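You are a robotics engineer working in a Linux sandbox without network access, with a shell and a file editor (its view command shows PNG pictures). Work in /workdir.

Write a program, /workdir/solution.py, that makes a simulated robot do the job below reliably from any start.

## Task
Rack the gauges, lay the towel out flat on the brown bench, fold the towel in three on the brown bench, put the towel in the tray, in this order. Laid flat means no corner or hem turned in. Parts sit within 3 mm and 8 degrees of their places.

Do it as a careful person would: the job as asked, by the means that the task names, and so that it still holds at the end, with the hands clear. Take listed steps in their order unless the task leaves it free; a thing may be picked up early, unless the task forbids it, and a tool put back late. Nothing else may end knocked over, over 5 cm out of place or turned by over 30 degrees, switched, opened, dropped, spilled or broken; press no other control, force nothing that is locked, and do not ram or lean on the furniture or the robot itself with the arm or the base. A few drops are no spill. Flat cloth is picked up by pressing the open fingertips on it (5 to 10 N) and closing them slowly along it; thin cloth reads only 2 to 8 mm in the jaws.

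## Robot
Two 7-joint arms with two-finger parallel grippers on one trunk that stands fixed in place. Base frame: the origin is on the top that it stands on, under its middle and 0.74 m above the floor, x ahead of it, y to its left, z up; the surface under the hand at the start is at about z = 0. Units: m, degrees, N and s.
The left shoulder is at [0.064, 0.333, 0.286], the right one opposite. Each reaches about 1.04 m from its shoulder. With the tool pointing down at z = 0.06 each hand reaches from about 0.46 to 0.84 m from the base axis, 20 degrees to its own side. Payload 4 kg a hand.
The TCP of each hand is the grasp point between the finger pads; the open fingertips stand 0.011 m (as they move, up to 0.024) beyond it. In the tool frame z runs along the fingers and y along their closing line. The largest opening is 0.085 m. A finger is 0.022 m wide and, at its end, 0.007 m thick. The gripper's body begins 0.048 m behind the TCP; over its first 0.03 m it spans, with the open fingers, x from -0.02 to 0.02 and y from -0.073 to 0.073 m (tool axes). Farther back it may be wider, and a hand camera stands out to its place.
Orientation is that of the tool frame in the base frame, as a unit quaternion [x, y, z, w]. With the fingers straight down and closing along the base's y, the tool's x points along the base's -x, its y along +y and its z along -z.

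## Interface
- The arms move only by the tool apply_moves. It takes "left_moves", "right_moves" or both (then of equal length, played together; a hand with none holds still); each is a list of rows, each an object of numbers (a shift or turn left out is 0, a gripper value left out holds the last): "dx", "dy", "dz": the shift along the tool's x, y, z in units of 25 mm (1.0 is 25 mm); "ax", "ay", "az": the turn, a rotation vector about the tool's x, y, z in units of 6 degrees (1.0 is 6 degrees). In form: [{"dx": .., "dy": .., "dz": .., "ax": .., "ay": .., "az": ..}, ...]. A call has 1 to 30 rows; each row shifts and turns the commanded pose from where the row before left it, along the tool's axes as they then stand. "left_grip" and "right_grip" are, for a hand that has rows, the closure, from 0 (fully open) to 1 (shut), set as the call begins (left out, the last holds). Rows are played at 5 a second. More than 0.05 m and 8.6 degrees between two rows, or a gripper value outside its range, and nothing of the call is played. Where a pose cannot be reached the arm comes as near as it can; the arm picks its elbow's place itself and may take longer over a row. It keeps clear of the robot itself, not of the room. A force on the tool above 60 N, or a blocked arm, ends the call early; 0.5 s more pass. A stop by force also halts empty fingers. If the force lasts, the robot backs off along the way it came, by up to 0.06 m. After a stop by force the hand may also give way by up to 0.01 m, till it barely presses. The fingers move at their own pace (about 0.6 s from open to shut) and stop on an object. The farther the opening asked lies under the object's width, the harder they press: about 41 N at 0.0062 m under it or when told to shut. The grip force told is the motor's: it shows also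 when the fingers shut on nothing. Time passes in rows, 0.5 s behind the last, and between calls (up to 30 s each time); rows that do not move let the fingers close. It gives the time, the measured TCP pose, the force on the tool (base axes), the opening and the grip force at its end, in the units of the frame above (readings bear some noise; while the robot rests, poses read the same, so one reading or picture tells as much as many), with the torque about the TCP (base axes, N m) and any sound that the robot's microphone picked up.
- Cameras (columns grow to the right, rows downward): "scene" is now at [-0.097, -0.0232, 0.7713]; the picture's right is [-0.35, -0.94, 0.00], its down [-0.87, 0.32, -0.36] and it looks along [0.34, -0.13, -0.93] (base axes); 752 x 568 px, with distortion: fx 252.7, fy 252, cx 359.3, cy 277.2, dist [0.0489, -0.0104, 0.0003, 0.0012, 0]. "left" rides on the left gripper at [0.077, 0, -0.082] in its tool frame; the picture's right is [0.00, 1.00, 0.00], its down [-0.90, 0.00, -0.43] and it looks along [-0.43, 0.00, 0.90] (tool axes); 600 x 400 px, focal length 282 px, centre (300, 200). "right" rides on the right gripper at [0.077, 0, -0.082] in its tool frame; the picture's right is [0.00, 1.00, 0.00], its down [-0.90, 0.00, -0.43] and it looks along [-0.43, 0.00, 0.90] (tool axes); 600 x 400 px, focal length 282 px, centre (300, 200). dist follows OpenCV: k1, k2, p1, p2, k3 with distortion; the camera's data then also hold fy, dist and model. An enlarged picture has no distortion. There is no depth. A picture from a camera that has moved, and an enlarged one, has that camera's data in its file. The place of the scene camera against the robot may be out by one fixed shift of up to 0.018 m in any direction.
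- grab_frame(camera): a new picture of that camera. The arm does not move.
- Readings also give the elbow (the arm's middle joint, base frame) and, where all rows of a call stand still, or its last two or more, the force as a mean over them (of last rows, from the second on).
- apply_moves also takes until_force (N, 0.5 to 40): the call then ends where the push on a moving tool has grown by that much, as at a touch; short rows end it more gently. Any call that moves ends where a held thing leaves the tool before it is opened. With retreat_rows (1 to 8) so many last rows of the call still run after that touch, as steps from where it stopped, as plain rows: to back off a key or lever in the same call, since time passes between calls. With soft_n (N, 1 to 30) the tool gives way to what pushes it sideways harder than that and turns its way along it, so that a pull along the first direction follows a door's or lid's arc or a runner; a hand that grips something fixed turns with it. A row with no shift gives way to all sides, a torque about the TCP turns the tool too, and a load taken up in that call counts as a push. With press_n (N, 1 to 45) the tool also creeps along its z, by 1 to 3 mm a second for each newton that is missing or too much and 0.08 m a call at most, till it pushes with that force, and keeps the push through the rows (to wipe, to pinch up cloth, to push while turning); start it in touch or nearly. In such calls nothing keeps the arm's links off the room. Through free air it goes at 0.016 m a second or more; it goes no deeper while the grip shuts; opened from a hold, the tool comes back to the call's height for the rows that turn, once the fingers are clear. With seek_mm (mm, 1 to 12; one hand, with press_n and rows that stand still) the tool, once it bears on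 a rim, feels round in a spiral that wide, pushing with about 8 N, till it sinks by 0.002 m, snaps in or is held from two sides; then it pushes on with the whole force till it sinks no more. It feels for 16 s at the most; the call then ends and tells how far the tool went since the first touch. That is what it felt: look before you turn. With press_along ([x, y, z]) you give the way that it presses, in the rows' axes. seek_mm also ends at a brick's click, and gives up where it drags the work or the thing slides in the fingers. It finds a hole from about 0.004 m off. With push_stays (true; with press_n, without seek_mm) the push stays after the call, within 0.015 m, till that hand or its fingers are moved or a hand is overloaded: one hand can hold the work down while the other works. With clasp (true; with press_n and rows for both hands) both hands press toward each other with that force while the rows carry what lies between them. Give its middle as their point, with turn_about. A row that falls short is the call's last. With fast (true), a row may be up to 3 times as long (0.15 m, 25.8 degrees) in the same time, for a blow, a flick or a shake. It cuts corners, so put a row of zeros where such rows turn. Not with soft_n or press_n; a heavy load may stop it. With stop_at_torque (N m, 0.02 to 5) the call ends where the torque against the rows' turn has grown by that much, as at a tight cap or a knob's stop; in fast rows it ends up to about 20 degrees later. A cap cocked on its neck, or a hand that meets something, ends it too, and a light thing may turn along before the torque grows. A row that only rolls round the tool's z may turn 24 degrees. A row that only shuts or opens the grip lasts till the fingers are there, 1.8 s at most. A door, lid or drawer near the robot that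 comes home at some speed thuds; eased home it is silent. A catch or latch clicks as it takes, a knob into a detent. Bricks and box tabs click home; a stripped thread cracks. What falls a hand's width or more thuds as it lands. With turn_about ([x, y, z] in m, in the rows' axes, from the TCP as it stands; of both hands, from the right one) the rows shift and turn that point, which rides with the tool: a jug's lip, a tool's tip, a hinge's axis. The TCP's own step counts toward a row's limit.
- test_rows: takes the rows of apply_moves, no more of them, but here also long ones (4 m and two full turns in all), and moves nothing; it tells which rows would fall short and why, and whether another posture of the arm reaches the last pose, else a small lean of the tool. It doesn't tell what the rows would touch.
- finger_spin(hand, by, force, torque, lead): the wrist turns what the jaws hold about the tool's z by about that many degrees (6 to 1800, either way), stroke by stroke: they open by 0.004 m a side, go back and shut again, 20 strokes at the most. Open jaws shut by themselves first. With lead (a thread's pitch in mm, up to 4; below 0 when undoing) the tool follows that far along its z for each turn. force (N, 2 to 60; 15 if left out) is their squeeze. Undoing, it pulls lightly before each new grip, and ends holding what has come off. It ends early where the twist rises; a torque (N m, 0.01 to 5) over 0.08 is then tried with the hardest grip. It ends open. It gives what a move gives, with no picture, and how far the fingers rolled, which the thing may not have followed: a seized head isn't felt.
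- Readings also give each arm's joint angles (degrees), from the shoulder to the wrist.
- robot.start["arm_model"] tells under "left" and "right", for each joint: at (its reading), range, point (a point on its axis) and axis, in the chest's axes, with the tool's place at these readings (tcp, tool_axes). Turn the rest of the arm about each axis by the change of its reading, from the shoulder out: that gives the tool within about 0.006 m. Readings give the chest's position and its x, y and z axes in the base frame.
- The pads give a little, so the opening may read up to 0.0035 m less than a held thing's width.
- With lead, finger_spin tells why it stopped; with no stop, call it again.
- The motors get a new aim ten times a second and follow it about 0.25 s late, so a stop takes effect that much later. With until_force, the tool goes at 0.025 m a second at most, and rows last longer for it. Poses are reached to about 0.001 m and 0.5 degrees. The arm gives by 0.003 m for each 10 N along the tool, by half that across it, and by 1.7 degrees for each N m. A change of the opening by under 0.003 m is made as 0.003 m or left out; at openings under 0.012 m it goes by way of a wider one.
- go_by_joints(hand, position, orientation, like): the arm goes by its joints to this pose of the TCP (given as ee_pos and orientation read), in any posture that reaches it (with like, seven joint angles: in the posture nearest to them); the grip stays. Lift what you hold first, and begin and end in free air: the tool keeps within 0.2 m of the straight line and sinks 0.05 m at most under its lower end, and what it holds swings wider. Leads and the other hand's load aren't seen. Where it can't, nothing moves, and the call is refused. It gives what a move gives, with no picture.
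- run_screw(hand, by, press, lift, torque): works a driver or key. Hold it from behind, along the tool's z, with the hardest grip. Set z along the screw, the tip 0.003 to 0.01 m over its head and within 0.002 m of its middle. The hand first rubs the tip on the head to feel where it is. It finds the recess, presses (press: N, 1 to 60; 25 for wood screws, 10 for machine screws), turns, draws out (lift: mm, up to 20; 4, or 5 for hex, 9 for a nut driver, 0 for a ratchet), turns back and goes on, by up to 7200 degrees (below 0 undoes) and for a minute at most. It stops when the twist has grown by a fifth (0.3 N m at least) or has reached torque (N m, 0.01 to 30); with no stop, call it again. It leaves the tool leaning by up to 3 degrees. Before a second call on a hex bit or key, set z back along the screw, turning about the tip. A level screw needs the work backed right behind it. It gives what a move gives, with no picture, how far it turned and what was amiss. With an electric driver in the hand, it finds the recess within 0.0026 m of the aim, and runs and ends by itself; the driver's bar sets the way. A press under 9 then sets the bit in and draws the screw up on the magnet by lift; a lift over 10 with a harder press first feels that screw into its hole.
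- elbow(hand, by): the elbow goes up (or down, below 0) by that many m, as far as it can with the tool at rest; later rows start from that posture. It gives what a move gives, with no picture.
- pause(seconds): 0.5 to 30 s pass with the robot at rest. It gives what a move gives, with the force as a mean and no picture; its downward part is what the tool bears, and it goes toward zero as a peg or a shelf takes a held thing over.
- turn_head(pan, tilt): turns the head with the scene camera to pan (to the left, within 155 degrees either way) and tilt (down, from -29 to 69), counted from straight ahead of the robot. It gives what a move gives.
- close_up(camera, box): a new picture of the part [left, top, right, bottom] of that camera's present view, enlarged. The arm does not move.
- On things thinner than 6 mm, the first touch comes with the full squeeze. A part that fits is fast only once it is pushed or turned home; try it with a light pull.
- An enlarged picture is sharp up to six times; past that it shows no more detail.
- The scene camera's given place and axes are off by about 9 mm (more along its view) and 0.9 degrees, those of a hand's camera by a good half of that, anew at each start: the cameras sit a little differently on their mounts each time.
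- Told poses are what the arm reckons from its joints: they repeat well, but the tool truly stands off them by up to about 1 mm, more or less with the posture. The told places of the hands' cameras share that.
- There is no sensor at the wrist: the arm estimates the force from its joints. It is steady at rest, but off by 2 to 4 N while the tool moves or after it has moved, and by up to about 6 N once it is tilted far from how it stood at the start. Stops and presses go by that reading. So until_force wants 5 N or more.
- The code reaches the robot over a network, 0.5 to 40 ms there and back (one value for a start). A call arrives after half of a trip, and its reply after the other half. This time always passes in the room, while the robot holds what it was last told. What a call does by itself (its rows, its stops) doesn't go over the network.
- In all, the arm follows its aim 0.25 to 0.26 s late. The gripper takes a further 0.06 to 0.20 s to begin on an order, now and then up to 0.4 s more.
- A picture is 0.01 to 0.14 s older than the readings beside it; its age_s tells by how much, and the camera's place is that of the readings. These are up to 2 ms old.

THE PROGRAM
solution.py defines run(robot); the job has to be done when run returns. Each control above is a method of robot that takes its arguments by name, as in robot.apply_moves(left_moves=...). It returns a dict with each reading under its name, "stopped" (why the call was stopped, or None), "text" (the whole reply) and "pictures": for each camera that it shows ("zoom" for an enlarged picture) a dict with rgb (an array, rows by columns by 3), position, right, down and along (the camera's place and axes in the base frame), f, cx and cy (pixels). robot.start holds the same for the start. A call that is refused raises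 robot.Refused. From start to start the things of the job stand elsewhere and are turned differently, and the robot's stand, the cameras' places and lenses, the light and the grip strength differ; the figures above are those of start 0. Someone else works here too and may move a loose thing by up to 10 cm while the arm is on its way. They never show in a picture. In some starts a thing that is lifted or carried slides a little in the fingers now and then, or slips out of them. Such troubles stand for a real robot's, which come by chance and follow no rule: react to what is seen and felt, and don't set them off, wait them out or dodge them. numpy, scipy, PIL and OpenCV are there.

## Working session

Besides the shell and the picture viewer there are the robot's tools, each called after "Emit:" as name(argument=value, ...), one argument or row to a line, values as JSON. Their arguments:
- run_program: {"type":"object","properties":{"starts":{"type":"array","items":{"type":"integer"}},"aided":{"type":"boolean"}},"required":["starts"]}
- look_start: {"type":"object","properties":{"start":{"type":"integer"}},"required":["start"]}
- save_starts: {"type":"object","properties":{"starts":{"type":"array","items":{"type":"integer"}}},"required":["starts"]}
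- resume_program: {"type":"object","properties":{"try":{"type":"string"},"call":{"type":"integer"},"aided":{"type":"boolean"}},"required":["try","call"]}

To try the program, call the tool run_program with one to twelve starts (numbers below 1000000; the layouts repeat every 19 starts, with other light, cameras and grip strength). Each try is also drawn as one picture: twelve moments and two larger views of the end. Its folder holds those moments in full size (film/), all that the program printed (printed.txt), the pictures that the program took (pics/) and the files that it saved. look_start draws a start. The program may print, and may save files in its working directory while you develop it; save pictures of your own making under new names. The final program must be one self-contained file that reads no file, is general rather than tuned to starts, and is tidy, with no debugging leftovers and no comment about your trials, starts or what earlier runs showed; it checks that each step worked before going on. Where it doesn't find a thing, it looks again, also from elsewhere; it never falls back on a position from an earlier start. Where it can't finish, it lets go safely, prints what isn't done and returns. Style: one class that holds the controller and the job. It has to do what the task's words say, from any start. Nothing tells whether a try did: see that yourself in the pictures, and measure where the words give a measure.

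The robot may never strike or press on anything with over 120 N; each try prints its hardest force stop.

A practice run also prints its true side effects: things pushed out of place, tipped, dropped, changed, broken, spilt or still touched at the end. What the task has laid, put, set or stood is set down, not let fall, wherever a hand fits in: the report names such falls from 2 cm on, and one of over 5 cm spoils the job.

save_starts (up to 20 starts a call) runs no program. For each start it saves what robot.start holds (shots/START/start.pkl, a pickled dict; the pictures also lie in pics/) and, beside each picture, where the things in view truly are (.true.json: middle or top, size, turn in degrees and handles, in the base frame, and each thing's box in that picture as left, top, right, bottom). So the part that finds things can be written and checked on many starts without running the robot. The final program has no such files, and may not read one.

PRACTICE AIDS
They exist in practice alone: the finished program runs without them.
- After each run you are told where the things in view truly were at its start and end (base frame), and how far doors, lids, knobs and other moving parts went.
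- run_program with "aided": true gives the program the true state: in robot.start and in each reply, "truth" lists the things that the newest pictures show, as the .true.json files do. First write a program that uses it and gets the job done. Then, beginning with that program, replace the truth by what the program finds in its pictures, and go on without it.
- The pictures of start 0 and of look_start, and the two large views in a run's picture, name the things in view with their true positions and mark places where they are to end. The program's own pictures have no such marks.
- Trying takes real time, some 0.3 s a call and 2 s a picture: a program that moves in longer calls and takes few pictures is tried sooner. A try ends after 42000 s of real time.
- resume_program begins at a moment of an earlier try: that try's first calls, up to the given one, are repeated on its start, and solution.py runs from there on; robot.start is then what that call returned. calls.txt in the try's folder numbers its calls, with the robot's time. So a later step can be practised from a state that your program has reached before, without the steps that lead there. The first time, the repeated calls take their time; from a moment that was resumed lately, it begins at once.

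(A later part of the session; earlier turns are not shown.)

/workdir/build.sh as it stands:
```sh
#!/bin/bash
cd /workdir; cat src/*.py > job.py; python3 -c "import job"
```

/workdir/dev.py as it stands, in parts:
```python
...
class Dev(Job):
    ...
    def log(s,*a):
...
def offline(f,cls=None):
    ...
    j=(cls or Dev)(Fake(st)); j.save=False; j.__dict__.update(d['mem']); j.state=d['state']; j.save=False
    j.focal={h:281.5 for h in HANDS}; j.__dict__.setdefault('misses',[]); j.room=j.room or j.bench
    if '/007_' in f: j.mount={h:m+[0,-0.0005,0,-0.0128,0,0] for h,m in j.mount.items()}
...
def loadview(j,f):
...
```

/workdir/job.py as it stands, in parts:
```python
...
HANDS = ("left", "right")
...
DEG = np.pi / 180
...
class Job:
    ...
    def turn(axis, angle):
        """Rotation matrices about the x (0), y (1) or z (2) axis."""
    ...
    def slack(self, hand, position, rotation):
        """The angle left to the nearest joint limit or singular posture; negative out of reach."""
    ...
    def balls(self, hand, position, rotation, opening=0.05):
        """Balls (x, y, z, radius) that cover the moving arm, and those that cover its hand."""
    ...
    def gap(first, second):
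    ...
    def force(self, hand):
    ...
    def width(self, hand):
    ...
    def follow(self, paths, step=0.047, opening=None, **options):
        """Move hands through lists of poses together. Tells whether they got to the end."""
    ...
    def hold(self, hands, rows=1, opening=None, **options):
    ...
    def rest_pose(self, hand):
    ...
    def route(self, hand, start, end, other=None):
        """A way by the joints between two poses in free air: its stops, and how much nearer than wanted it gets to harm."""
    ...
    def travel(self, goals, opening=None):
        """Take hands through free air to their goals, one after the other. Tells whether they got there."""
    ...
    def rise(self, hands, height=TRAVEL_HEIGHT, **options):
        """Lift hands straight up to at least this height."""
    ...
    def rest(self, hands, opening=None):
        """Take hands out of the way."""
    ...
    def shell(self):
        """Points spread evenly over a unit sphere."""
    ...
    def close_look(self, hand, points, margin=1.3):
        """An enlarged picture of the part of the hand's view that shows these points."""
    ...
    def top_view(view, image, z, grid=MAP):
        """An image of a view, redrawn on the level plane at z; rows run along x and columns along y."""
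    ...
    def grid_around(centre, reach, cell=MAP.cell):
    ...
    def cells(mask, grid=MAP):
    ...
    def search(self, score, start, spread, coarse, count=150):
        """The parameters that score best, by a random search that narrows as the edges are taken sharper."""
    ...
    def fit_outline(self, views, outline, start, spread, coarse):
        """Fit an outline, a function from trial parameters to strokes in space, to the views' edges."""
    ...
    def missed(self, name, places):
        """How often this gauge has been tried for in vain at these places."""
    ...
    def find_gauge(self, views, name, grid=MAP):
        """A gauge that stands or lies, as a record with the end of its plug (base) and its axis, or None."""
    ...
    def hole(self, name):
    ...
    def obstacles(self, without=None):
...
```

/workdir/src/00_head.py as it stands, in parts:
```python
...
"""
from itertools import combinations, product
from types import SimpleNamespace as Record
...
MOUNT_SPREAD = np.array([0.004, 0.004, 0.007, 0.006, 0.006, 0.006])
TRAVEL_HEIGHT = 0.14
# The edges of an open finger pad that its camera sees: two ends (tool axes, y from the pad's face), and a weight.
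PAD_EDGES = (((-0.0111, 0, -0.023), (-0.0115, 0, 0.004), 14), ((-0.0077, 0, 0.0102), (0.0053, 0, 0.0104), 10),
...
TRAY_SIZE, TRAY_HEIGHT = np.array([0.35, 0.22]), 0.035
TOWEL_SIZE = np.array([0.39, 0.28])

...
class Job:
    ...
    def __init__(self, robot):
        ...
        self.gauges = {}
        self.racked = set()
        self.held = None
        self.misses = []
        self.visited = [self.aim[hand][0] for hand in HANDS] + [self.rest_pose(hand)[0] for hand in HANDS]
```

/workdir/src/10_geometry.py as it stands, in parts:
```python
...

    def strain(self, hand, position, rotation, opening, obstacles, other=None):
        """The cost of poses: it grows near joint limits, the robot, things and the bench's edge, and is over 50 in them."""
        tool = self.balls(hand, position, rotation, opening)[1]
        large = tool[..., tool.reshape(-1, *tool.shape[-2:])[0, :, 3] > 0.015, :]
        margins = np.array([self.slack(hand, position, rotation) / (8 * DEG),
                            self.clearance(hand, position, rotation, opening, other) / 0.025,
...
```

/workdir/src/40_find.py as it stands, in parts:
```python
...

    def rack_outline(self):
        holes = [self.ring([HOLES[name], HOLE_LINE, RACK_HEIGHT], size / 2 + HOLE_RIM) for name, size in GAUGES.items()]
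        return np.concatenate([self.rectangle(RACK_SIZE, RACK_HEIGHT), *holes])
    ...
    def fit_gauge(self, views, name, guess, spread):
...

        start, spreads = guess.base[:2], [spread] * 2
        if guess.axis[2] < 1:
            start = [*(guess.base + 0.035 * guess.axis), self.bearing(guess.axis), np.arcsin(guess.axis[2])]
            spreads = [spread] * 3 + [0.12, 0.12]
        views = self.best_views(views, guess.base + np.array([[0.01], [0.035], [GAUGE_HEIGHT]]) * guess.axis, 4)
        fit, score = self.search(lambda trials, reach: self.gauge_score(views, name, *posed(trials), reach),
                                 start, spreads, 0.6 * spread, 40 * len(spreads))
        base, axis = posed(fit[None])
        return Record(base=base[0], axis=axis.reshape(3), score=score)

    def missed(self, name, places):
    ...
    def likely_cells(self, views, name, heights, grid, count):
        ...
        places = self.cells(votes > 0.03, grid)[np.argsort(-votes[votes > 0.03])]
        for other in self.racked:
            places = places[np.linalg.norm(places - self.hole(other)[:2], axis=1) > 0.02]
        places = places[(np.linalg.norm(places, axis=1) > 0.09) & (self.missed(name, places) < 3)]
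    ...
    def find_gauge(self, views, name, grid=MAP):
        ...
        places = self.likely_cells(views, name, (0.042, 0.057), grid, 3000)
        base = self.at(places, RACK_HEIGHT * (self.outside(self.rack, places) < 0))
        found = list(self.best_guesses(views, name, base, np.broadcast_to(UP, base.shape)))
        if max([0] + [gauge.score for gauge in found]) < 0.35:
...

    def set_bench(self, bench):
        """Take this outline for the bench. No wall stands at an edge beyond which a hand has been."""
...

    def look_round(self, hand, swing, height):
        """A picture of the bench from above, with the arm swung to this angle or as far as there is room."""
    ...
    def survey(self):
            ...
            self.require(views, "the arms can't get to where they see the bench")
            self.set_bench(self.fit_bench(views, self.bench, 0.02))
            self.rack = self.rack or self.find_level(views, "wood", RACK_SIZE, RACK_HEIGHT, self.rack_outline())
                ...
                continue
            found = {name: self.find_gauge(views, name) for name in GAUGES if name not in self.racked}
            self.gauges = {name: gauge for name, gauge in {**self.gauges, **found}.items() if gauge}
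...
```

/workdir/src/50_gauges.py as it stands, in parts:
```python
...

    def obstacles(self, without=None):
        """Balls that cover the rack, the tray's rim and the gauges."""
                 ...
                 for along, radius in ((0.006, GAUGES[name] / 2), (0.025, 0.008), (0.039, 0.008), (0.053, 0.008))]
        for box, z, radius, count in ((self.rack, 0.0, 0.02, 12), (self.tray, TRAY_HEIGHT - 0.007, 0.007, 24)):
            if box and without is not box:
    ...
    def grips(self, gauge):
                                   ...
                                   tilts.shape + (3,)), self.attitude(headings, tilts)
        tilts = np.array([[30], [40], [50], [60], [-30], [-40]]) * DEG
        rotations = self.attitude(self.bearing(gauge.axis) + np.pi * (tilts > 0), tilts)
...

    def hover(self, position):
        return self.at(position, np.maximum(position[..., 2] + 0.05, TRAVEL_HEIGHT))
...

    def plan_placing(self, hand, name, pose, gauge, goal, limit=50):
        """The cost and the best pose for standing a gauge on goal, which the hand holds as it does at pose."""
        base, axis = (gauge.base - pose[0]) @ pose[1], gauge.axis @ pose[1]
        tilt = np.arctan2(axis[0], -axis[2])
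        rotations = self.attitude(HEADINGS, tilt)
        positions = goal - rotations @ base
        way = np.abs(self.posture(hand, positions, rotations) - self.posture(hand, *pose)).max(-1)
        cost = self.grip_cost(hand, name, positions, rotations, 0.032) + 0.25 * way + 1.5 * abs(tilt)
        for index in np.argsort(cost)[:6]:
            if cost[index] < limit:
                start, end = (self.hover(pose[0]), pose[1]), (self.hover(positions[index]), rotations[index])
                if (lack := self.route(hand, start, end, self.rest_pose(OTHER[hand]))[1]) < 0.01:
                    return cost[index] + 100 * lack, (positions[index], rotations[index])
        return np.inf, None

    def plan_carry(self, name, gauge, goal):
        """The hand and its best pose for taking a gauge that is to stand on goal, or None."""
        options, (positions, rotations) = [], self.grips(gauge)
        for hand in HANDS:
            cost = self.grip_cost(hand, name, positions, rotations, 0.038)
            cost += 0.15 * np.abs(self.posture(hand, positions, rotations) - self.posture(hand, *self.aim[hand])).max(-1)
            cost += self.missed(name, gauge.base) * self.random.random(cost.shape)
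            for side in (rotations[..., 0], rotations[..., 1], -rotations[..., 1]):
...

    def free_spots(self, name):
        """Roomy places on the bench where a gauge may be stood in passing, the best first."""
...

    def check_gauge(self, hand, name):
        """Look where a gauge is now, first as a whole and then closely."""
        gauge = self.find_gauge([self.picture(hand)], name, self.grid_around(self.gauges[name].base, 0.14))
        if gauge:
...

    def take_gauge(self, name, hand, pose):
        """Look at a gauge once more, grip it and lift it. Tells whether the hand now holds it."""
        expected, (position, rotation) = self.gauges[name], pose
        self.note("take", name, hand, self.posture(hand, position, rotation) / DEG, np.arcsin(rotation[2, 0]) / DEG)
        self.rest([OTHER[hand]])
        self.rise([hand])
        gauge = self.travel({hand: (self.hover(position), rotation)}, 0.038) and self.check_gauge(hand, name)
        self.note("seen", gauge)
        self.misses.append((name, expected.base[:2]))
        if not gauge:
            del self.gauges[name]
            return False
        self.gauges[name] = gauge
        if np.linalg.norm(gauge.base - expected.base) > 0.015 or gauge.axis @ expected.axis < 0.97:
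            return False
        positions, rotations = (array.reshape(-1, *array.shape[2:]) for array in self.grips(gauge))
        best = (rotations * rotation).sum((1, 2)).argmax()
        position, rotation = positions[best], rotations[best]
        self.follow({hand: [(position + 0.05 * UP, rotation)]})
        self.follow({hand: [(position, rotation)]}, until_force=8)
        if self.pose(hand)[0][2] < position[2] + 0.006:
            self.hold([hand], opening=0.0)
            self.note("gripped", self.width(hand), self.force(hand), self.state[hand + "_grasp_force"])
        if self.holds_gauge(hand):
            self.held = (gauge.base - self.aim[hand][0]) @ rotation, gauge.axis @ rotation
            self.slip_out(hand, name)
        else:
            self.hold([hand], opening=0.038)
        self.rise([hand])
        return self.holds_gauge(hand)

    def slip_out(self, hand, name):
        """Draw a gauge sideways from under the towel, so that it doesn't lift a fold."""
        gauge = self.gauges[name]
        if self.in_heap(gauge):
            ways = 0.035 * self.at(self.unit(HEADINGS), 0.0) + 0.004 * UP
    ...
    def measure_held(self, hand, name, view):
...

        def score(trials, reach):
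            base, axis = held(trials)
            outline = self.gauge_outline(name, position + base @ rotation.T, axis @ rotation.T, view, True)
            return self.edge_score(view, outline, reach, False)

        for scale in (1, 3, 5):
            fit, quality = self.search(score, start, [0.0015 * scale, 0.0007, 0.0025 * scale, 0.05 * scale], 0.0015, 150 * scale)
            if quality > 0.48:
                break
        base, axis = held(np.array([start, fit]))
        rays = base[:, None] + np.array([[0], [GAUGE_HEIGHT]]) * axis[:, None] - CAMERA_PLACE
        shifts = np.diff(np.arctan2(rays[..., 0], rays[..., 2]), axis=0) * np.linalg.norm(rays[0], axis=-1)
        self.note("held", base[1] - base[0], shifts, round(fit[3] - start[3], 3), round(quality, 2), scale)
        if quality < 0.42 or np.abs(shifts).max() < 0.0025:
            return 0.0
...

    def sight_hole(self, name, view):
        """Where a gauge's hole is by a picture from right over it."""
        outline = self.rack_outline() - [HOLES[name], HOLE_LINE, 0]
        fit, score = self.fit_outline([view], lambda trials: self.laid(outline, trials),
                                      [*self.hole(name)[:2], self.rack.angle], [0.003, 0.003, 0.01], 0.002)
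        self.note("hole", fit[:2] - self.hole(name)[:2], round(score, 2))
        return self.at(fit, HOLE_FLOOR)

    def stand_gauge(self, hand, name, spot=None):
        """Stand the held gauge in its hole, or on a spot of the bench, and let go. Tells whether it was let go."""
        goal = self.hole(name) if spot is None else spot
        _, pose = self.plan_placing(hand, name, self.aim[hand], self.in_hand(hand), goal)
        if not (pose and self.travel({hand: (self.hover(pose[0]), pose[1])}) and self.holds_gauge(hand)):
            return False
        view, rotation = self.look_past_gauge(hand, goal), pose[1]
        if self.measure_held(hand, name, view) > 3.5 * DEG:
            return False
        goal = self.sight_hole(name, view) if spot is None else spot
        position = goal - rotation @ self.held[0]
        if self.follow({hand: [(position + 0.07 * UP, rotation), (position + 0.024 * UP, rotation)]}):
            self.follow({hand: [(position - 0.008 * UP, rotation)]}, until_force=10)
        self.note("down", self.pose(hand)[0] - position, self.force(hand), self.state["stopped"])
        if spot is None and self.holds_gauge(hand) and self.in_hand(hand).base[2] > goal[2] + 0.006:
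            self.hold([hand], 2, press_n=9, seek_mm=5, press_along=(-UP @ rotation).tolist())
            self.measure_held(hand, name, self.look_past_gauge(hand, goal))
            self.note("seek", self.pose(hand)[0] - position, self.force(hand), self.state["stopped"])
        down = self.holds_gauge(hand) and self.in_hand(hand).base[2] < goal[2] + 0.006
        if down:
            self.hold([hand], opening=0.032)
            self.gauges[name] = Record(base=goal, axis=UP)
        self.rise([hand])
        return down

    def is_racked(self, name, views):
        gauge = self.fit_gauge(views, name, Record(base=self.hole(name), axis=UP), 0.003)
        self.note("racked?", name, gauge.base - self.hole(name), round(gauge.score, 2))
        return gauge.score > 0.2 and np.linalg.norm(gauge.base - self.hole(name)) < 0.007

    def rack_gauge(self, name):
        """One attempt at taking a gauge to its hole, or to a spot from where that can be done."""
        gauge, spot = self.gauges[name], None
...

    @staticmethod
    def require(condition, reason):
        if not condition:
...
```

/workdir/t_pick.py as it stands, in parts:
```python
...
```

View /workdir/v/sheet.png

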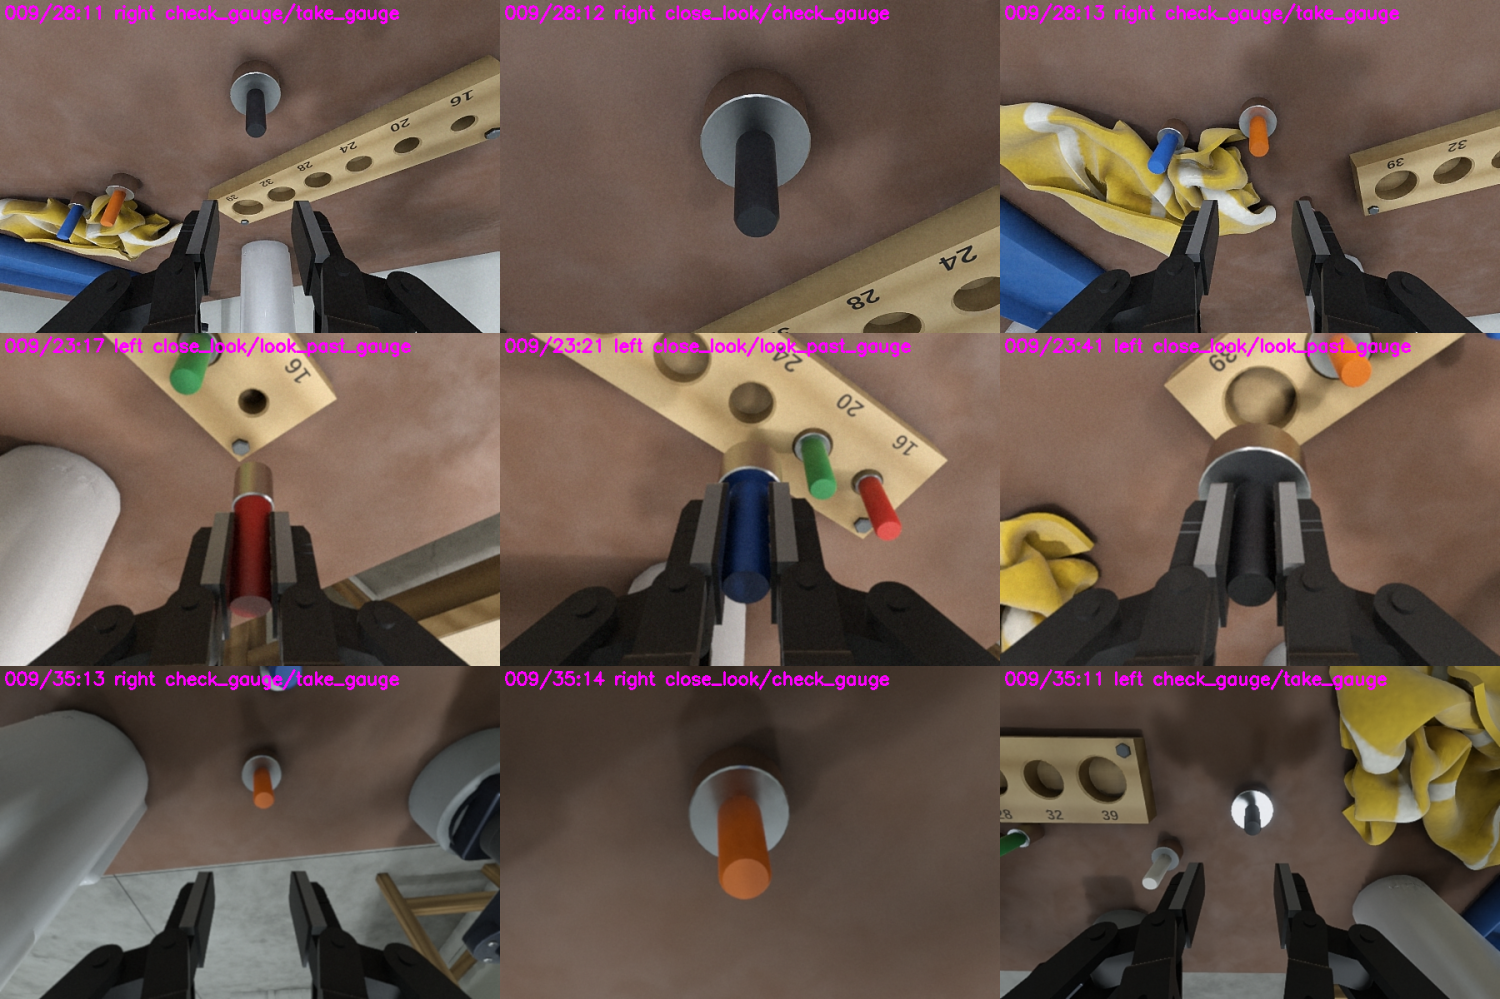

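```bash
cd /workdir && cat > t_lie.py <<'E'
from dev import *
import glob
from t_find import crop,sheet
ims=[]
for s,n,a in ((23,'blue',43),(25,'red',34),(24,'blue',50),(35,'orange',43),(24,'green',38)):
    fs=sorted(glob.glob(f'runs/009_start{s}/v*.pkl'))[a-1:a+5]; j,d=offline(fs[0]); vs=[loadview(j,f) for f in fs]
    print(s,n,'misses',j.missed(n,np.array([m for o,m in j.misses if o==n])),[v.camera[0] for v in vs]); j.misses=[]
    t=time.time(); g=j.find_gauge(vs,n); print(g,round(time.time()-t))
    if not g: continue
    ims.append(crop(j,vs,n,g,f'{s} {n} {g.score:.2f}'))
    j.gauges[n]=g; P,R=j.grips(g)
    for h in HANDS:
        c=j.grip_cost(h,n,P,R,0.038); print(h,c.min(1).round(1),'slack',(j.slack(h,P,R).max(1)/DEG).round(),'gap',j.gap(j.balls(h,P,R,0.038)[1],j.obstacles(n)).max(1).round(3))
    t=time.time(); print(j.plan_carry(n,g,j.hole(n)) is not None,round(time.time()-t))
sheet(ims,5,300,'v/sheet2.png')
E
python3 t_lie.py; python3 t_pick.py 3 009/28:14,15,16,29,31,32
```

```text
23 blue misses [1 2 2] ['l', 'l', 'l', 'r', 'r', 'l']
namespace(base=array([ 0.2428, -0.2728,  0.0217]), axis=array([-0.8243,  0.5624,  0.065 ]), score=np.float64(0.3786438200876509)) 4
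left [51.3 52.6 84.  93.7 51.3 52.6] slack [18. 14. -0. -6. 18. 14.] gap [-0.002 -0.002 -0.002 -0.003 -0.002 -0.002]
right [88.3 86.  93.9 98.1 88.3 86. ] slack [-17. -12.  -5.   2. -17. -12.] gap [-0.002 -0.002 -0.002 -0.003 -0.002 -0.002]
False 0
25 red misses [1] ['l', 'l', 'r', 'r', 'r', 'l']
namespace(base=array([ 0.3448, -0.5221,  0.0094]), axis=array([-0.3727,  0.924 ,  0.0859]), score=np.float64(0.3198229210139647)) 3
left [  0.    0.  114.2 206.   79.5  26.4] slack [ 21.   7. -41. -69.  -6.   2.] gap [0.019 0.015 0.014 0.002 0.017 0.01 ]
right [98.3 93.7 86.  82.1 98.3 93.7] slack [-30. -25. -15.  -7. -30. -25.] gap [0.019 0.015 0.014 0.002 0.017 0.01 ]
False 0
24 blue misses [2 2 1 1 1] ['l', 'l', 'l', 'r', 'r', 'l']
namespace(base=array([ 0.1271, -0.0843,  0.0199]), axis=array([-0.8496, -0.4948, -0.1828]), score=np.float64(0.4493551206140029)) 4
left [87.3 95.1 97.9 94.6 87.3 95.1] slack [19. 16. 14. 14. 49. 41.] gap [0.081 0.083 0.086 0.088 0.081 0.083]
right [88.5 85.3 85.7 87.5 88.5 85.3] slack [-18. -13.  -8.  -9. -18. -13.] gap [0.081 0.083 0.086 0.088 0.081 0.083]
False 0
35 orange misses [4 4 4 4 1] ['l', 'l', 'r', 'r', 'r', 'l']
namespace(base=array([0.0204, 0.1603, 0.0043]), axis=array([-0.2   , -0.9797,  0.0159]), score=np.float64(0.3962968824679383)) 2
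left [111.9 108.1 107.4 111.9 102.9  99. ] slack [-12. -12. -12. -12.  21.  30.] gap [0.12  0.12  0.118 0.117 0.12  0.12 ]
right [150.4 167.8 173.4 169.5 150.4 167.8] slack [-47. -53. -51. -44. -47. -53.] gap [0.12  0.12  0.118 0.117 0.12  0.12 ]
False 0
24 green misses [2 2] ['l', 'l', 'r', 'r', 'l', 'l']
None 1
```

View /workdir/v/sheet.png

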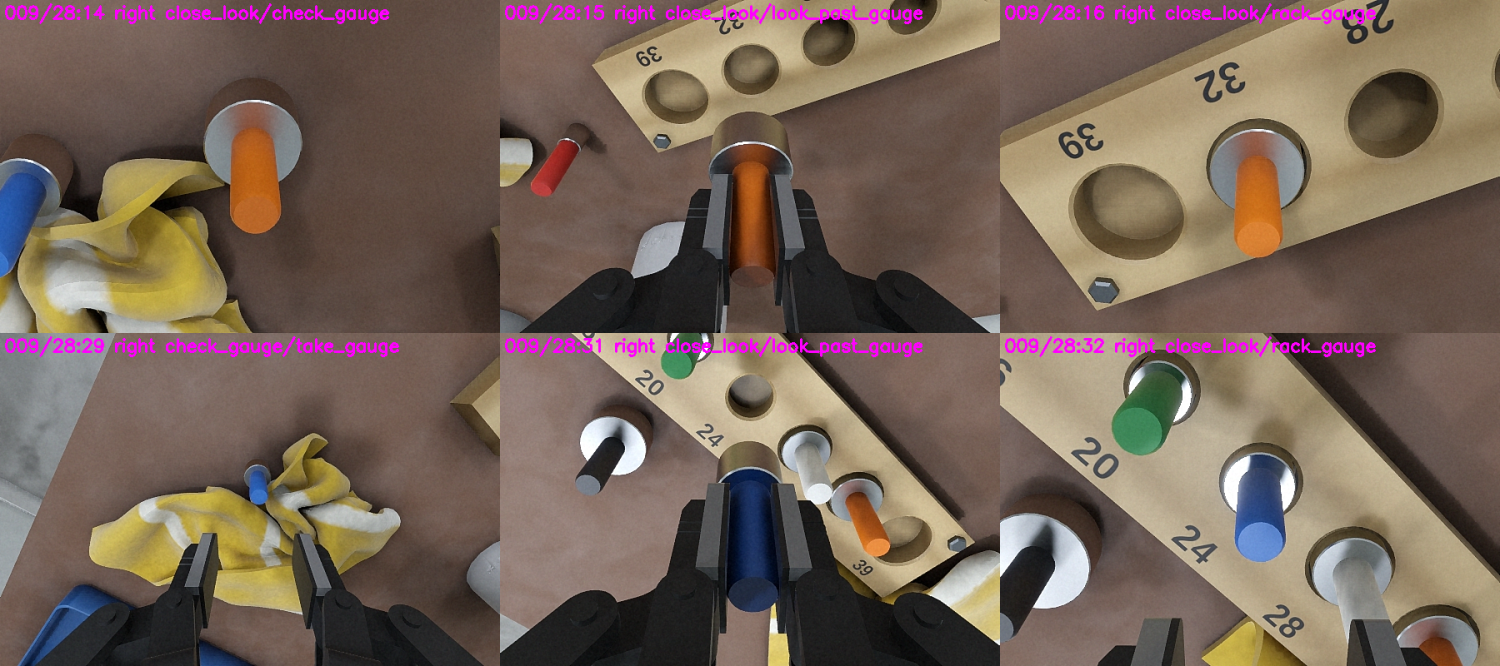

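View /workdir/v/sheet2.png

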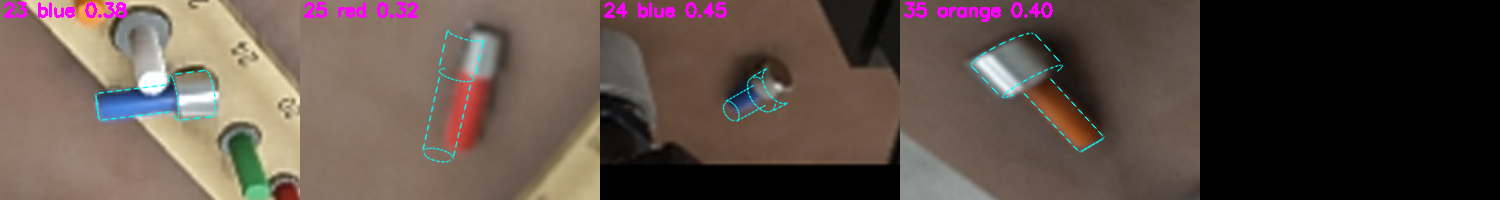

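```bash
cd /workdir && python3 - <<'E'
import re
def sub(f,a,b,c=1):
    s=open(f).read(); assert s.count(a)>=1,(f,a); open(f,'w').write(s.replace(a,b) if c==0 else s.replace(a,b,c))
F='src/40_find.py'
sub(F,'''        views = self.best_views(views, guess.base + np.array([[0.01], [0.035], [GAUGE_HEIGHT]]) * guess.axis, 4)
        fit, score = self.search(lambda trials, reach: self.gauge_score(views, name, *posed(trials), reach),
                                 start, spreads, 0.6 * spread, 40 * len(spreads))
        base, axis = posed(fit[None])
        return Record(base=base[0], axis=axis.reshape(3), score=score)
''','''        views = self.best_views(views, guess.base + np.array([[0.01], [0.035], [GAUGE_HEIGHT]]) * guess.axis, 4)
        fit, quality = self.search(score, start, spreads, 0.6 * spread, 40 * len(spreads))
        base, axis = posed(fit[None])
        return Record(base=base[0], axis=axis.reshape(3), score=quality)
''')
sub(F,'''        start, spreads = guess.base[:2], [spread] * 2
''','''        def score(trials, reach):
            base, axis = posed(trials)
            match = self.gauge_score(views, name, base, axis, reach)
            if guess.axis[2] == 1 or self.outside(self.rack, guess.base) < 0.03 or self.in_heap(guess):
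                return match
            handle_end = base[:, 2] + GAUGE_HEIGHT * axis[:, 2]
            return match - 15 * (np.abs(base[:, 2] + PLUG_HEIGHT * axis[:, 2] - GAUGES[name] / 2)
                                 + np.maximum(0, HANDLE_RADIUS - handle_end) + np.maximum(0, handle_end - base[:, 2]))

        start, spreads = guess.base[:2], [spread] * 2
''')
sub(F,'''        for other in self.racked:
            places''','''        for other in self.racked() - {name}:
            places''')
sub(F,'''        base = self.at(places, RACK_HEIGHT * (self.outside(self.rack, places) < 0))
''','''        in_hole = np.linalg.norm(places - self.hole(name)[:2], axis=1) < 0.01
        base = self.at(places, np.where(in_hole, HOLE_FLOOR, RACK_HEIGHT * (self.outside(self.rack, places) < 0)))
''')
sub(F,"if name not in self.racked}","if name not in self.racked()}")
G='src/50_gauges.py'
s=open(G).read()
s=s.replace('''    def obstacles(self, without=None):''','''    def racked(self):
        return {name for name, gauge in self.gauges.items()
                if gauge.axis[2] == 1 and np.linalg.norm(gauge.base - self.hole(name)) < 0.009}

    def obstacles(self, without=None):''')
s=s.replace("(self.rack, 0.0, 0.02, 12)","(self.rack, -0.003, 0.02, 12)")
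a=s.index("        tilts = np.array([[30], [40]"); b=s.index("    def hover(")
s=s[:a]+'''        tilts = np.tile(np.array([0, 15, 30, 40, 50, 60, -15, -30, -40])[:, None], 2) * DEG
        rotations = self.attitude(self.bearing(gauge.axis) + np.array([0, np.pi]), tilts)
        corner = TIP * rotations[..., 2] - 0.011 * np.sign(tilts)[..., None] * rotations[..., 0]
        middle = gauge.base + 0.04 * gauge.axis
        floor = RACK_HEIGHT * (self.outside(self.rack, middle) < 0.015)
        positions = self.at(middle, max(floor + 0.0015, middle[2] - 0.012)) - corner
        return positions.reshape(-1, 1, 3), rotations.reshape(-1, 1, 3, 3)

'''+s[b:]
a=s.index("    def plan_placing("); b=s.index("    def plan_carry(")
s=s[:a]+'''    def plan_placing(self, hand, name, pose, gauge, goal, limit=50):
        """The cost and the best pose for putting a gauge, which the hand holds as it does at pose, on a goal.

        A gauge that isn't to stand is laid with its handle toward the shoulder, from where it is easy to take."""
        base, axis = (gauge.base - pose[0]) @ pose[1], gauge.axis @ pose[1]
        headings, tilt = HEADINGS, np.arctan2(axis[0], -axis[2])
        if not goal.standing:
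            headings = self.bearing(goal.place - self.shoulder[hand]) + np.pi * (tilt > 0) + np.linspace(-0.4, 0.4, 5)
            tilt -= np.copysign(np.pi / 2, tilt)
        rotations = self.attitude(headings, tilt)
        positions = goal.place + (not goal.standing) * GAUGES[name] / 2 * UP - rotations @ base
        way = np.abs(self.posture(hand, positions, rotations) - self.posture(hand, *pose)).max(-1)
        cost = self.grip_cost(hand, name, positions, rotations, 0.032) + 0.25 * way + 1.5 * abs(tilt)
        for index in np.argsort(cost)[:6]:
            if cost[index] < limit and abs(tilt) < 65 * DEG:
                start, end = (self.hover(pose[0]), pose[1]), (self.hover(positions[index]), rotations[index])
                if (lack := self.route(hand, start, end, self.rest_pose(OTHER[hand]))[1]) < 0.01:
                    return cost[index] + 100 * lack, (positions[index], rotations[index])
        return np.inf, None

'''+s[b:]
s=s.replace('''"""The hand and its best pose for taking a gauge that is to stand on goal, or None."""''','''"""The hand and its best pose for taking a gauge that is to go to a goal, or None."""''')
s=s.replace("cost += self.missed(name, gauge.base) * self.random.random(cost.shape)","cost += min(self.tries[name], 3) * self.random.random(cost.shape)")
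a=s.index("    def free_spots("); b=s.index("    def check_gauge(")
s=s[:a]+'''    def goals(self, name, lying):
        """Where a gauge may go, the best first: its hole, or in passing a roomy spot from where that can be reached."""
        home = Record(place=self.hole(name), standing=True, final=True)
        yield home
        places = self.at(self.cells(self.on_bench() & (np.indices(MAP.shape) % 20 == 0).all(0)), 0.0)
        things = np.concatenate([self.obstacles(name), self.fixed_balls(), np.c_[self.heap, 0 * self.heap]])
        room = np.min([self.gap(np.c_[places, np.zeros(len(places))][:, None], things), self.free_space(places)], 0)
        reach = np.abs([np.linalg.norm(places[:, :2] - self.shoulder[hand][:2], axis=1) - 0.47 for hand in HANDS])
        places = places[np.argsort(reach.min(0) + 0.5 * reach.max(0) - 8 * np.minimum(room, 0.08))[:10]]
        for place in places:
            if self.plan_carry(name, Record(base=place, axis=UP), home):
                yield Record(place=place, standing=True, final=False)
        for place in places if lying else []:
            yield Record(place=place, standing=False, final=False)

'''+s[b:]
a=s.index("    def take_gauge("); b=s.index("    def slip_out(")
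s=s[:a]+'''    def take_gauge(self, name, hand, pose):
        """Look at a gauge once more, grip it and lift it. Tells whether the hand now holds it."""
        expected, (position, rotation) = self.gauges.pop(name), pose
        self.note("take", name, hand, self.posture(hand, position, rotation) / DEG, np.arcsin(rotation[2, 0]) / DEG)
        self.rest([OTHER[hand]])
        self.rise([hand])
        gauge = self.travel({hand: (self.hover(position), rotation)}, 0.038) and self.check_gauge(hand, name, expected)
        self.note("seen", gauge)
        if not gauge or gauge.score < 0.3:
            self.misses.append((name, expected.base[:2]))
        if not gauge:
            return False
        self.gauges[name] = gauge
        if name in self.racked() or np.linalg.norm(gauge.base - expected.base) > 0.015 or gauge.axis @ expected.axis < 0.97:
            return False
        self.tries[name] += 1
        positions, rotations = (array.reshape(-1, *array.shape[2:]) for array in self.grips(gauge))
        best = (rotations * rotation).sum((1, 2)).argmax()
        position, rotation = positions[best], rotations[best]
        self.follow({hand: [(position + 0.05 * UP, rotation)]})
        self.follow({hand: [(position, rotation)]}, until_force=8)
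        if self.pose(hand)[0][2] < position[2] + 0.006:
            self.hold([hand], opening=0.0)
            self.note("gripped", self.width(hand), self.force(hand), self.state[hand + "_grasp_force"])
        if self.holds_gauge(hand):
            self.held = (gauge.base - self.aim[hand][0]) @ rotation, gauge.axis @ rotation
            self.slip_out(hand, name)
            self.rise([hand], step=0.015)
        if self.holds_gauge(hand):
            return True
        self.hold([hand], opening=0.038)
        self.rise([hand])
        return False

'''+s[b:]
s=s.replace("def check_gauge(self, hand, name):","def check_gauge(self, hand, name, expected):").replace("self.grid_around(self.gauges[name].base, 0.14)","self.grid_around(expected.base, 0.14)")
s=s.replace('''        for scale in (1, 3, 5):
            fit, quality = self.search(score, start, [0.0015 * scale, 0.0007, 0.0025 * scale, 0.05 * scale], 0.0015, 150 * scale)
            if quality > 0.48:
                break
''','''        for scale, needed in ((1, 0.48), (3, 0.52), (5, 0.55)):
            fit, quality = self.search(score, start, [0.0015 * scale, 0.0007, 0.0025 * scale, 0.05 * scale], 0.0015, 150 * scale)
            if quality > needed:
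                break
''').replace("if quality < 0.42 or","if quality < needed or")
a=s.index("    def sight_hole("); b=s.index("    @staticmethod\n    def require")
s=s[:a]+'''    def sight_hole(self, name, view):
        """Correct the rack's place by a picture from right over a gauge's hole."""
        outline = self.rack_outline() - [HOLES[name], HOLE_LINE, 0]
        fit, score = self.fit_outline([view], lambda trials: self.laid(outline, trials),
                                      [*self.hole(name)[:2], self.rack.angle], [0.003, 0.003, 0.01], 0.002)
        self.note("hole", fit[:2] - self.hole(name)[:2], round(score, 2))
        self.rack.centre = self.rack.centre + fit[:2] - self.hole(name)[:2]

    def put_gauge(self, hand, name, goal):
        """Put the held gauge down on a goal and let go. Tells whether it was let go."""
        _, pose = self.plan_placing(hand, name, self.aim[hand], self.in_hand(hand), goal)
        if not (pose and self.travel({hand: (self.hover(pose[0]), pose[1])}) and self.holds_gauge(hand)):
            return False
        view, rotation = self.look_past_gauge(hand, goal.place), pose[1]
        if self.measure_held(hand, name, view) > 3.5 * DEG:
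            return False
        if goal.final:
            self.sight_hole(name, view)
        base = self.hole(name) if goal.final else goal.place + (not goal.standing) * GAUGES[name] / 2 * UP
        position = base - rotation @ self.held[0]
        if self.follow({hand: [(position + 0.07 * UP, rotation), (position + 0.024 * UP, rotation)]}):
            self.follow({hand: [(position - 0.016 * UP, rotation)]}, until_force=10)
        self.note("down", self.pose(hand)[0] - position, self.force(hand), self.state["stopped"])
        if goal.final and self.holds_gauge(hand) and self.in_hand(hand).base[2] > base[2] + 0.006:
            self.hold([hand], 2, press_n=9, seek_mm=5, press_along=(-UP @ rotation).tolist())
            self.measure_held(hand, name, self.look_past_gauge(hand, base))
            self.note("seek", self.pose(hand)[0] - position, self.force(hand), self.state["stopped"])
        down = self.holds_gauge(hand) and self.in_hand(hand).base[2] < base[2] + (0.006 if goal.final else 0.012)
        if down:
            self.gauges[name] = Record(base=base, axis=UP if goal.standing else self.in_hand(hand).axis)
            self.hold([hand], opening=0.032)
        self.rise([hand], step=0.025)
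        return down

    def check_racked(self, name, views):
        """Forget a racked gauge's place if the views show its hole without it."""
        gauge = self.fit_gauge(views, name, Record(base=self.hole(name), axis=UP), 0.003)
        self.note("racked?", name, gauge.base - self.hole(name), round(gauge.score, 2))
        in_sight = max(self.sample(view, view.free, gauge.base + np.linspace(0.02, 0.06, 5)[:, None] * UP).min() for view in views)
        if in_sight and (gauge.score < 0.15 or np.linalg.norm(gauge.base - self.hole(name)) > 0.012):
            del self.gauges[name]

    def rack_gauge(self, name):
        """One attempt at taking a gauge to its hole, or to a spot from where that can be done."""
        gauge = self.gauges[name]
        lying = gauge.axis[2] < 0.8
        plans = ((self.plan_carry(name, gauge, goal), goal) for goal in self.goals(name, lying))
        plan, planned = next((pair for pair in plans if pair[0]), (None, None))
        self.note("plan", name, planned)
        if not plan:
            self.misses.append((name, self.gauges.pop(name).base[:2]))
        if not (plan and self.take_gauge(name, *plan)):
            return
        hand = plan[0]
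        for goal in chain([planned] * 3, self.goals(name, lying)):
            if self.put_gauge(hand, name, goal):
                if goal.final:
                    self.check_racked(name, [self.close_look(hand, goal.place + 0.03 * UP + 0.04 * self.shell())])
                return
            if not self.holds_gauge(hand):
                self.gauges = {other: self.gauges[other] for other in self.racked()}
                return
        self.require(False, f"the {name} gauge can't be put down anywhere")

    def rack_gauges(self):
        """Rack the gauges: first those whose holes are hemmed in by the robot, last those that the towel touches."""
        def rank(name):
            nearest = np.linalg.norm(self.fixed_balls()[:, :3] - self.hole(name), axis=1).min()
            return self.missed(name, self.gauges[name].base), self.in_heap(self.gauges[name]), nearest

        idle_surveys = 0
        for _ in range(45):
            if loose := set(self.gauges) - self.racked():
                self.rack_gauge(min(sorted(loose), key=rank))
            elif len(self.racked()) == len(GAUGES) or idle_surveys == 3:
                break
            else:
                self.survey()
                idle_surveys += set(self.gauges) == self.racked()
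        self.require(len(self.racked()) == len(GAUGES), "not racked: " + ", ".join(sorted(set(GAUGES) - self.racked())))

'''+s[b:]
open(G,'w').write(s)
H='src/00_head.py'
sub(H,"from itertools import combinations, product","from itertools import chain, combinations, permutations, product")
sub(H,"        self.racked = set()\n","        self.tries = dict.fromkeys(GAUGES, 0)\n")
sub(H,"TOWEL_SIZE = np.array([0.39, 0.28])","TOWEL_SIZE = np.array([0.42, 0.28])")
E
cat > /tmp/add.py <<'E'

    def free_space(self, points):
        """How far points lie from the bench's edge and from the rack, the tray and the robot's feet."""
        feet = self.fixed_balls()[self.fixed_balls()[:, 2] < 0.03]
        gaps = [self.outside(box, points) for box in (self.rack, self.tray) if box] + [-self.outside(self.bench, points)]
        return np.min(gaps + [np.linalg.norm(points[..., :2] - foot[:2], axis=-1) - foot[3] for foot in feet], 0)
E
python3 - <<'E'
s=open('/workdir/src/40_find.py').read()
s=s.replace("\n    def rack_outline(self):",open('/tmp/add.py').read()+"\n    def rack_outline(self):")
open('/workdir/src/40_find.py','w').write(s)
s=open('/workdir/src/10_geometry.py').read()
s=s.replace('''

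    def strain(''','''
    def strain(''').replace('''        margins = np.array([self.slack(hand, position, rotation) / (8 * DEG),''','''        spots = tool[..., :3].reshape(-1, 3)
        apart = np.maximum(spots.min(0) - obstacles[:, :3], obstacles[:, :3] - spots.max(0)).max(1)
        obstacles = obstacles[apart <= max(0.08, apart.min())]
        margins = np.array([self.slack(hand, position, rotation) / (8 * DEG),''')
open('/workdir/src/10_geometry.py','w').write(s)
s=open('/workdir/dev.py').read()
s=s.replace("j.focal={h:281.5 for h in HANDS};","j.__dict__.pop('racked',0); j.focal={h:281.5 for h in HANDS};")
open('/workdir/dev.py','w').write(s)
s=open('/workdir/t_lie.py').read()
s=s.replace("t=time.time(); print(j.plan_carry(n,g,j.hole(n)) is not None,round(time.time()-t))","""t=time.time()
    for goal in j.goals(n,True):
        p=j.plan_carry(n,g,goal)
        if p: print('PLAN',p[0],np.arcsin(p[1][1][2,0])/DEG,goal,round(time.time()-t)); break
    if p and not goal.standing:
        _,q=j.plan_placing(p[0],n,p[1],g,goal); g2=Record(base=q[0]+q[1]@((g.base-p[1][0])@p[1][1]),axis=q[1]@(g.axis@p[1][1])); print(g2); j.gauges[n]=g2
        for goal in j.goals(n,True):
            p=j.plan_carry(n,g2,goal)
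            if p: print('PLAN2',p[0],np.arcsin(p[1][1][2,0])/DEG,goal,round(time.time()-t)); break
""").replace("    for h in HANDS:\n        c=j.grip_cost","    for h in []:\n        c=j.grip_cost")
open('/workdir/t_lie.py','w').write(s)
E
./build.sh; python3 t_lie.py
```

```text
23 blue misses [1 2 2] ['l', 'l', 'l', 'r', 'r', 'l']
namespace(base=array([ 0.2428, -0.2728,  0.0217]), axis=array([-0.8243,  0.5624,  0.065 ]), score=np.float64(0.3786438200876509)) 5
PLAN left -39.99999999999999 namespace(place=array([ 0.2377, -0.2653,  0.006 ]), standing=True, final=True) 0
25 red misses [1] ['l', 'l', 'r', 'r', 'r', 'l']
namespace(base=array([ 0.3242, -0.5042,  0.    ]), axis=array([0., 0., 1.]), score=np.float64(0.2278890774977462)) 3
PLAN right 0.0 namespace(place=array([ 0.2389, -0.6553,  0.006 ]), standing=True, final=True) 0
24 blue misses [2 2 1 1 1] ['l', 'l', 'l', 'r', 'r', 'l']
namespace(base=array([ 0.1252, -0.0852,  0.0144]), axis=array([-0.855 , -0.5041, -0.1223]), score=np.float64(0.4471772836548713)) 5
PLAN left 0.0 namespace(place=array([ 0.41, -0.01,  0.  ]), standing=False, final=False) 8
namespace(base=array([ 0.41 , -0.01 ,  0.012]), axis=array([-0.9321,  0.3623,  0.    ]))
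PLAN2 right 50.0 namespace(place=array([ 0.2385, -0.2649,  0.006 ]), standing=True, final=True) 8
35 orange misses [4 4 4 4 1] ['l', 'l', 'r', 'r', 'r', 'l']
namespace(base=array([0.0296, 0.1571, 0.0164]), axis=array([-0.1922, -0.9811, -0.0222]), score=np.float64(0.37195274423477165)) 2
PLAN right -14.999999999999998 namespace(place=array([ 0.41, -0.01,  0.  ]), standing=False, final=False) 2
namespace(base=array([ 0.41 , -0.01 ,  0.016]), axis=array([-0.4171, -0.9088, -0.    ]))
PLAN2 left 59.99999999999999 namespace(place=array([0.2145, 0.0266, 0.006 ]), standing=True, final=True) 2
24 green misses [2 2] ['l', 'l', 'r', 'r', 'l', 'l']
None 1
```

```bash
cd /workdir && python3 - <<'E'
s=open('src/40_find.py').read()
a=s.index("    def set_bench("); b=s.index("    def look_round(")
s=s[:a]+'''    def sees_floor(self, views, middle, outward):
        """Whether two views agree on the floor's pattern beyond an edge of the bench."""
        grid, patterns = self.grid_around(middle + 0.6 * outward, 1.2, 0.008), []
        floor = self.at(self.cells(np.ones(grid.shape), grid), FLOOR).reshape(*grid.shape, 3)
        for view in views:
            passing = floor + (view.position - floor) * FLOOR / (FLOOR - view.position[2])
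            beyond = ((passing[..., :2] - middle) @ outward > 0.02) & (self.top_view(view, view.free, FLOOR, grid) > 0)
            grey = self.top_view(view, view.log.mean(-1), FLOOR, grid)
            detail = cv2.GaussianBlur(grey, (0, 0), 1.5) - cv2.GaussianBlur(grey, (0, 0), 5)
            patterns.append((view.position, self.morph(beyond, cv2.MORPH_ERODE, 8), detail))
        likeness = [np.corrcoef(a[2][a[1] & b[1]], b[2][a[1] & b[1]])[0, 1] for a, b in combinations(patterns, 2)
                    if (a[1] & b[1]).sum() > 1500 and np.linalg.norm(a[0] - b[0]) > 0.15]
        self.note("floor", outward, np.round(sorted(likeness)[::-1][:4], 2))
        return max(likeness, default=0) > 0.55

    def set_bench(self, bench, views=()):
        """Take this outline for the bench. No wall stands at an edge beyond which a hand has been or the floor shows."""
        self.bench, axes = bench, self.turn(2, bench.angle)[:2, :2]
        reach = np.tile(bench.size / 2, (2, 1))
        for side, axis in product((0, 1), (0, 1)):
            outward = (2 * side - 1) * axes[:, axis]
            middle = bench.centre + reach[side, axis] * outward
            if self.sees_floor(views, middle, outward):
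                self.free_air.append(middle + 0.2 * outward)
            reach[side, axis] += 0.2 * (((np.array(self.free_air) - middle) @ outward).max() > 0.06)
        self.room = Record(centre=bench.centre + axes @ (reach[1] - reach[0]) / 2, angle=bench.angle, size=reach.sum(0))

'''+s[b:]
s=s.replace("self.set_bench(self.fit_bench(views, self.bench, 0.02))","self.set_bench(self.fit_bench(views, self.bench, 0.02), views)")
open('src/40_find.py','w').write(s)
s=open('src/00_head.py').read()
s=s.replace("self.visited = [self.aim[hand][0] for hand in HANDS] + [self.rest_pose(hand)[0] for hand in HANDS]","self.free_air = [pose[0][:2] for hand in HANDS for pose in (self.aim[hand], self.rest_pose(hand))]")
s=s.replace("TRAVEL_HEIGHT = 0.14\n","TRAVEL_HEIGHT, FLOOR = 0.14, -0.74\n")
open('src/00_head.py','w').write(s)
s=open('dev.py').read()
s=s.replace("j.__dict__.pop('racked',0);","j.__dict__.pop('racked',0); j.free_air=[p[:2] for p in j.__dict__.get('visited',j.free_air)];")
open('dev.py','w').write(s)
E
./build.sh; cat > t_floor.py <<'E'
from dev import *
import glob
for s in (19,20,24,27,29,35):
    fs=[f for f in sorted(glob.glob(f'runs/009_start{s}/v*.pkl'))[:11] if 'look_round' in pickle.load(open(f,'rb'))['who']]
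    j,d=offline(fs[-1]); vs=[loadview(j,f) for f in fs]; j.note=lambda *a:print('  ',*a[1:],end=''); t=time.time()
    j.set_bench(j.bench,vs); print('\n',s,len(vs),j.room.size-j.bench.size,round(time.time()-t,1))
E
python3 t_floor.py
```

```text
   [ 0.0012 -1.    ] []   [1.     0.0012] []   [-0.0012  1.    ] [0.02]   [-1.     -0.0012] []
 19 5 [0. 0.] 0.2
   [ 0.0015 -1.    ] [-0.04]   [1.     0.0015] []   [-0.0015  1.    ] []   [-1.     -0.0015] []
 20 5 [0. 0.] 0.2
   [-0.0001 -1.    ] []   [ 1.     -0.0001] []   [0.0001 1.    ] []   [-1.      0.0001] []
 24 5 [0. 0.] 0.2
   [ 0.0018 -1.    ] []   [1.     0.0018] []   [-0.0018  1.    ] []   [-1.     -0.0018] []
 27 5 [0. 0.] 0.2
   [-0.7007 -0.7135] [-0.22]   [ 0.7135 -0.7007] []   [0.7007 0.7135] []   [-0.7135  0.7007] []
 29 3 [0.  0.2] 0.1
   [-0.0176 -0.9998] []   [ 0.9998 -0.0176] []   [0.0176 0.9998] [0.03]   [-0.9998  0.0176] [0.52 0.42 0.35]
 35 5 [0. 0.] 0.3
```

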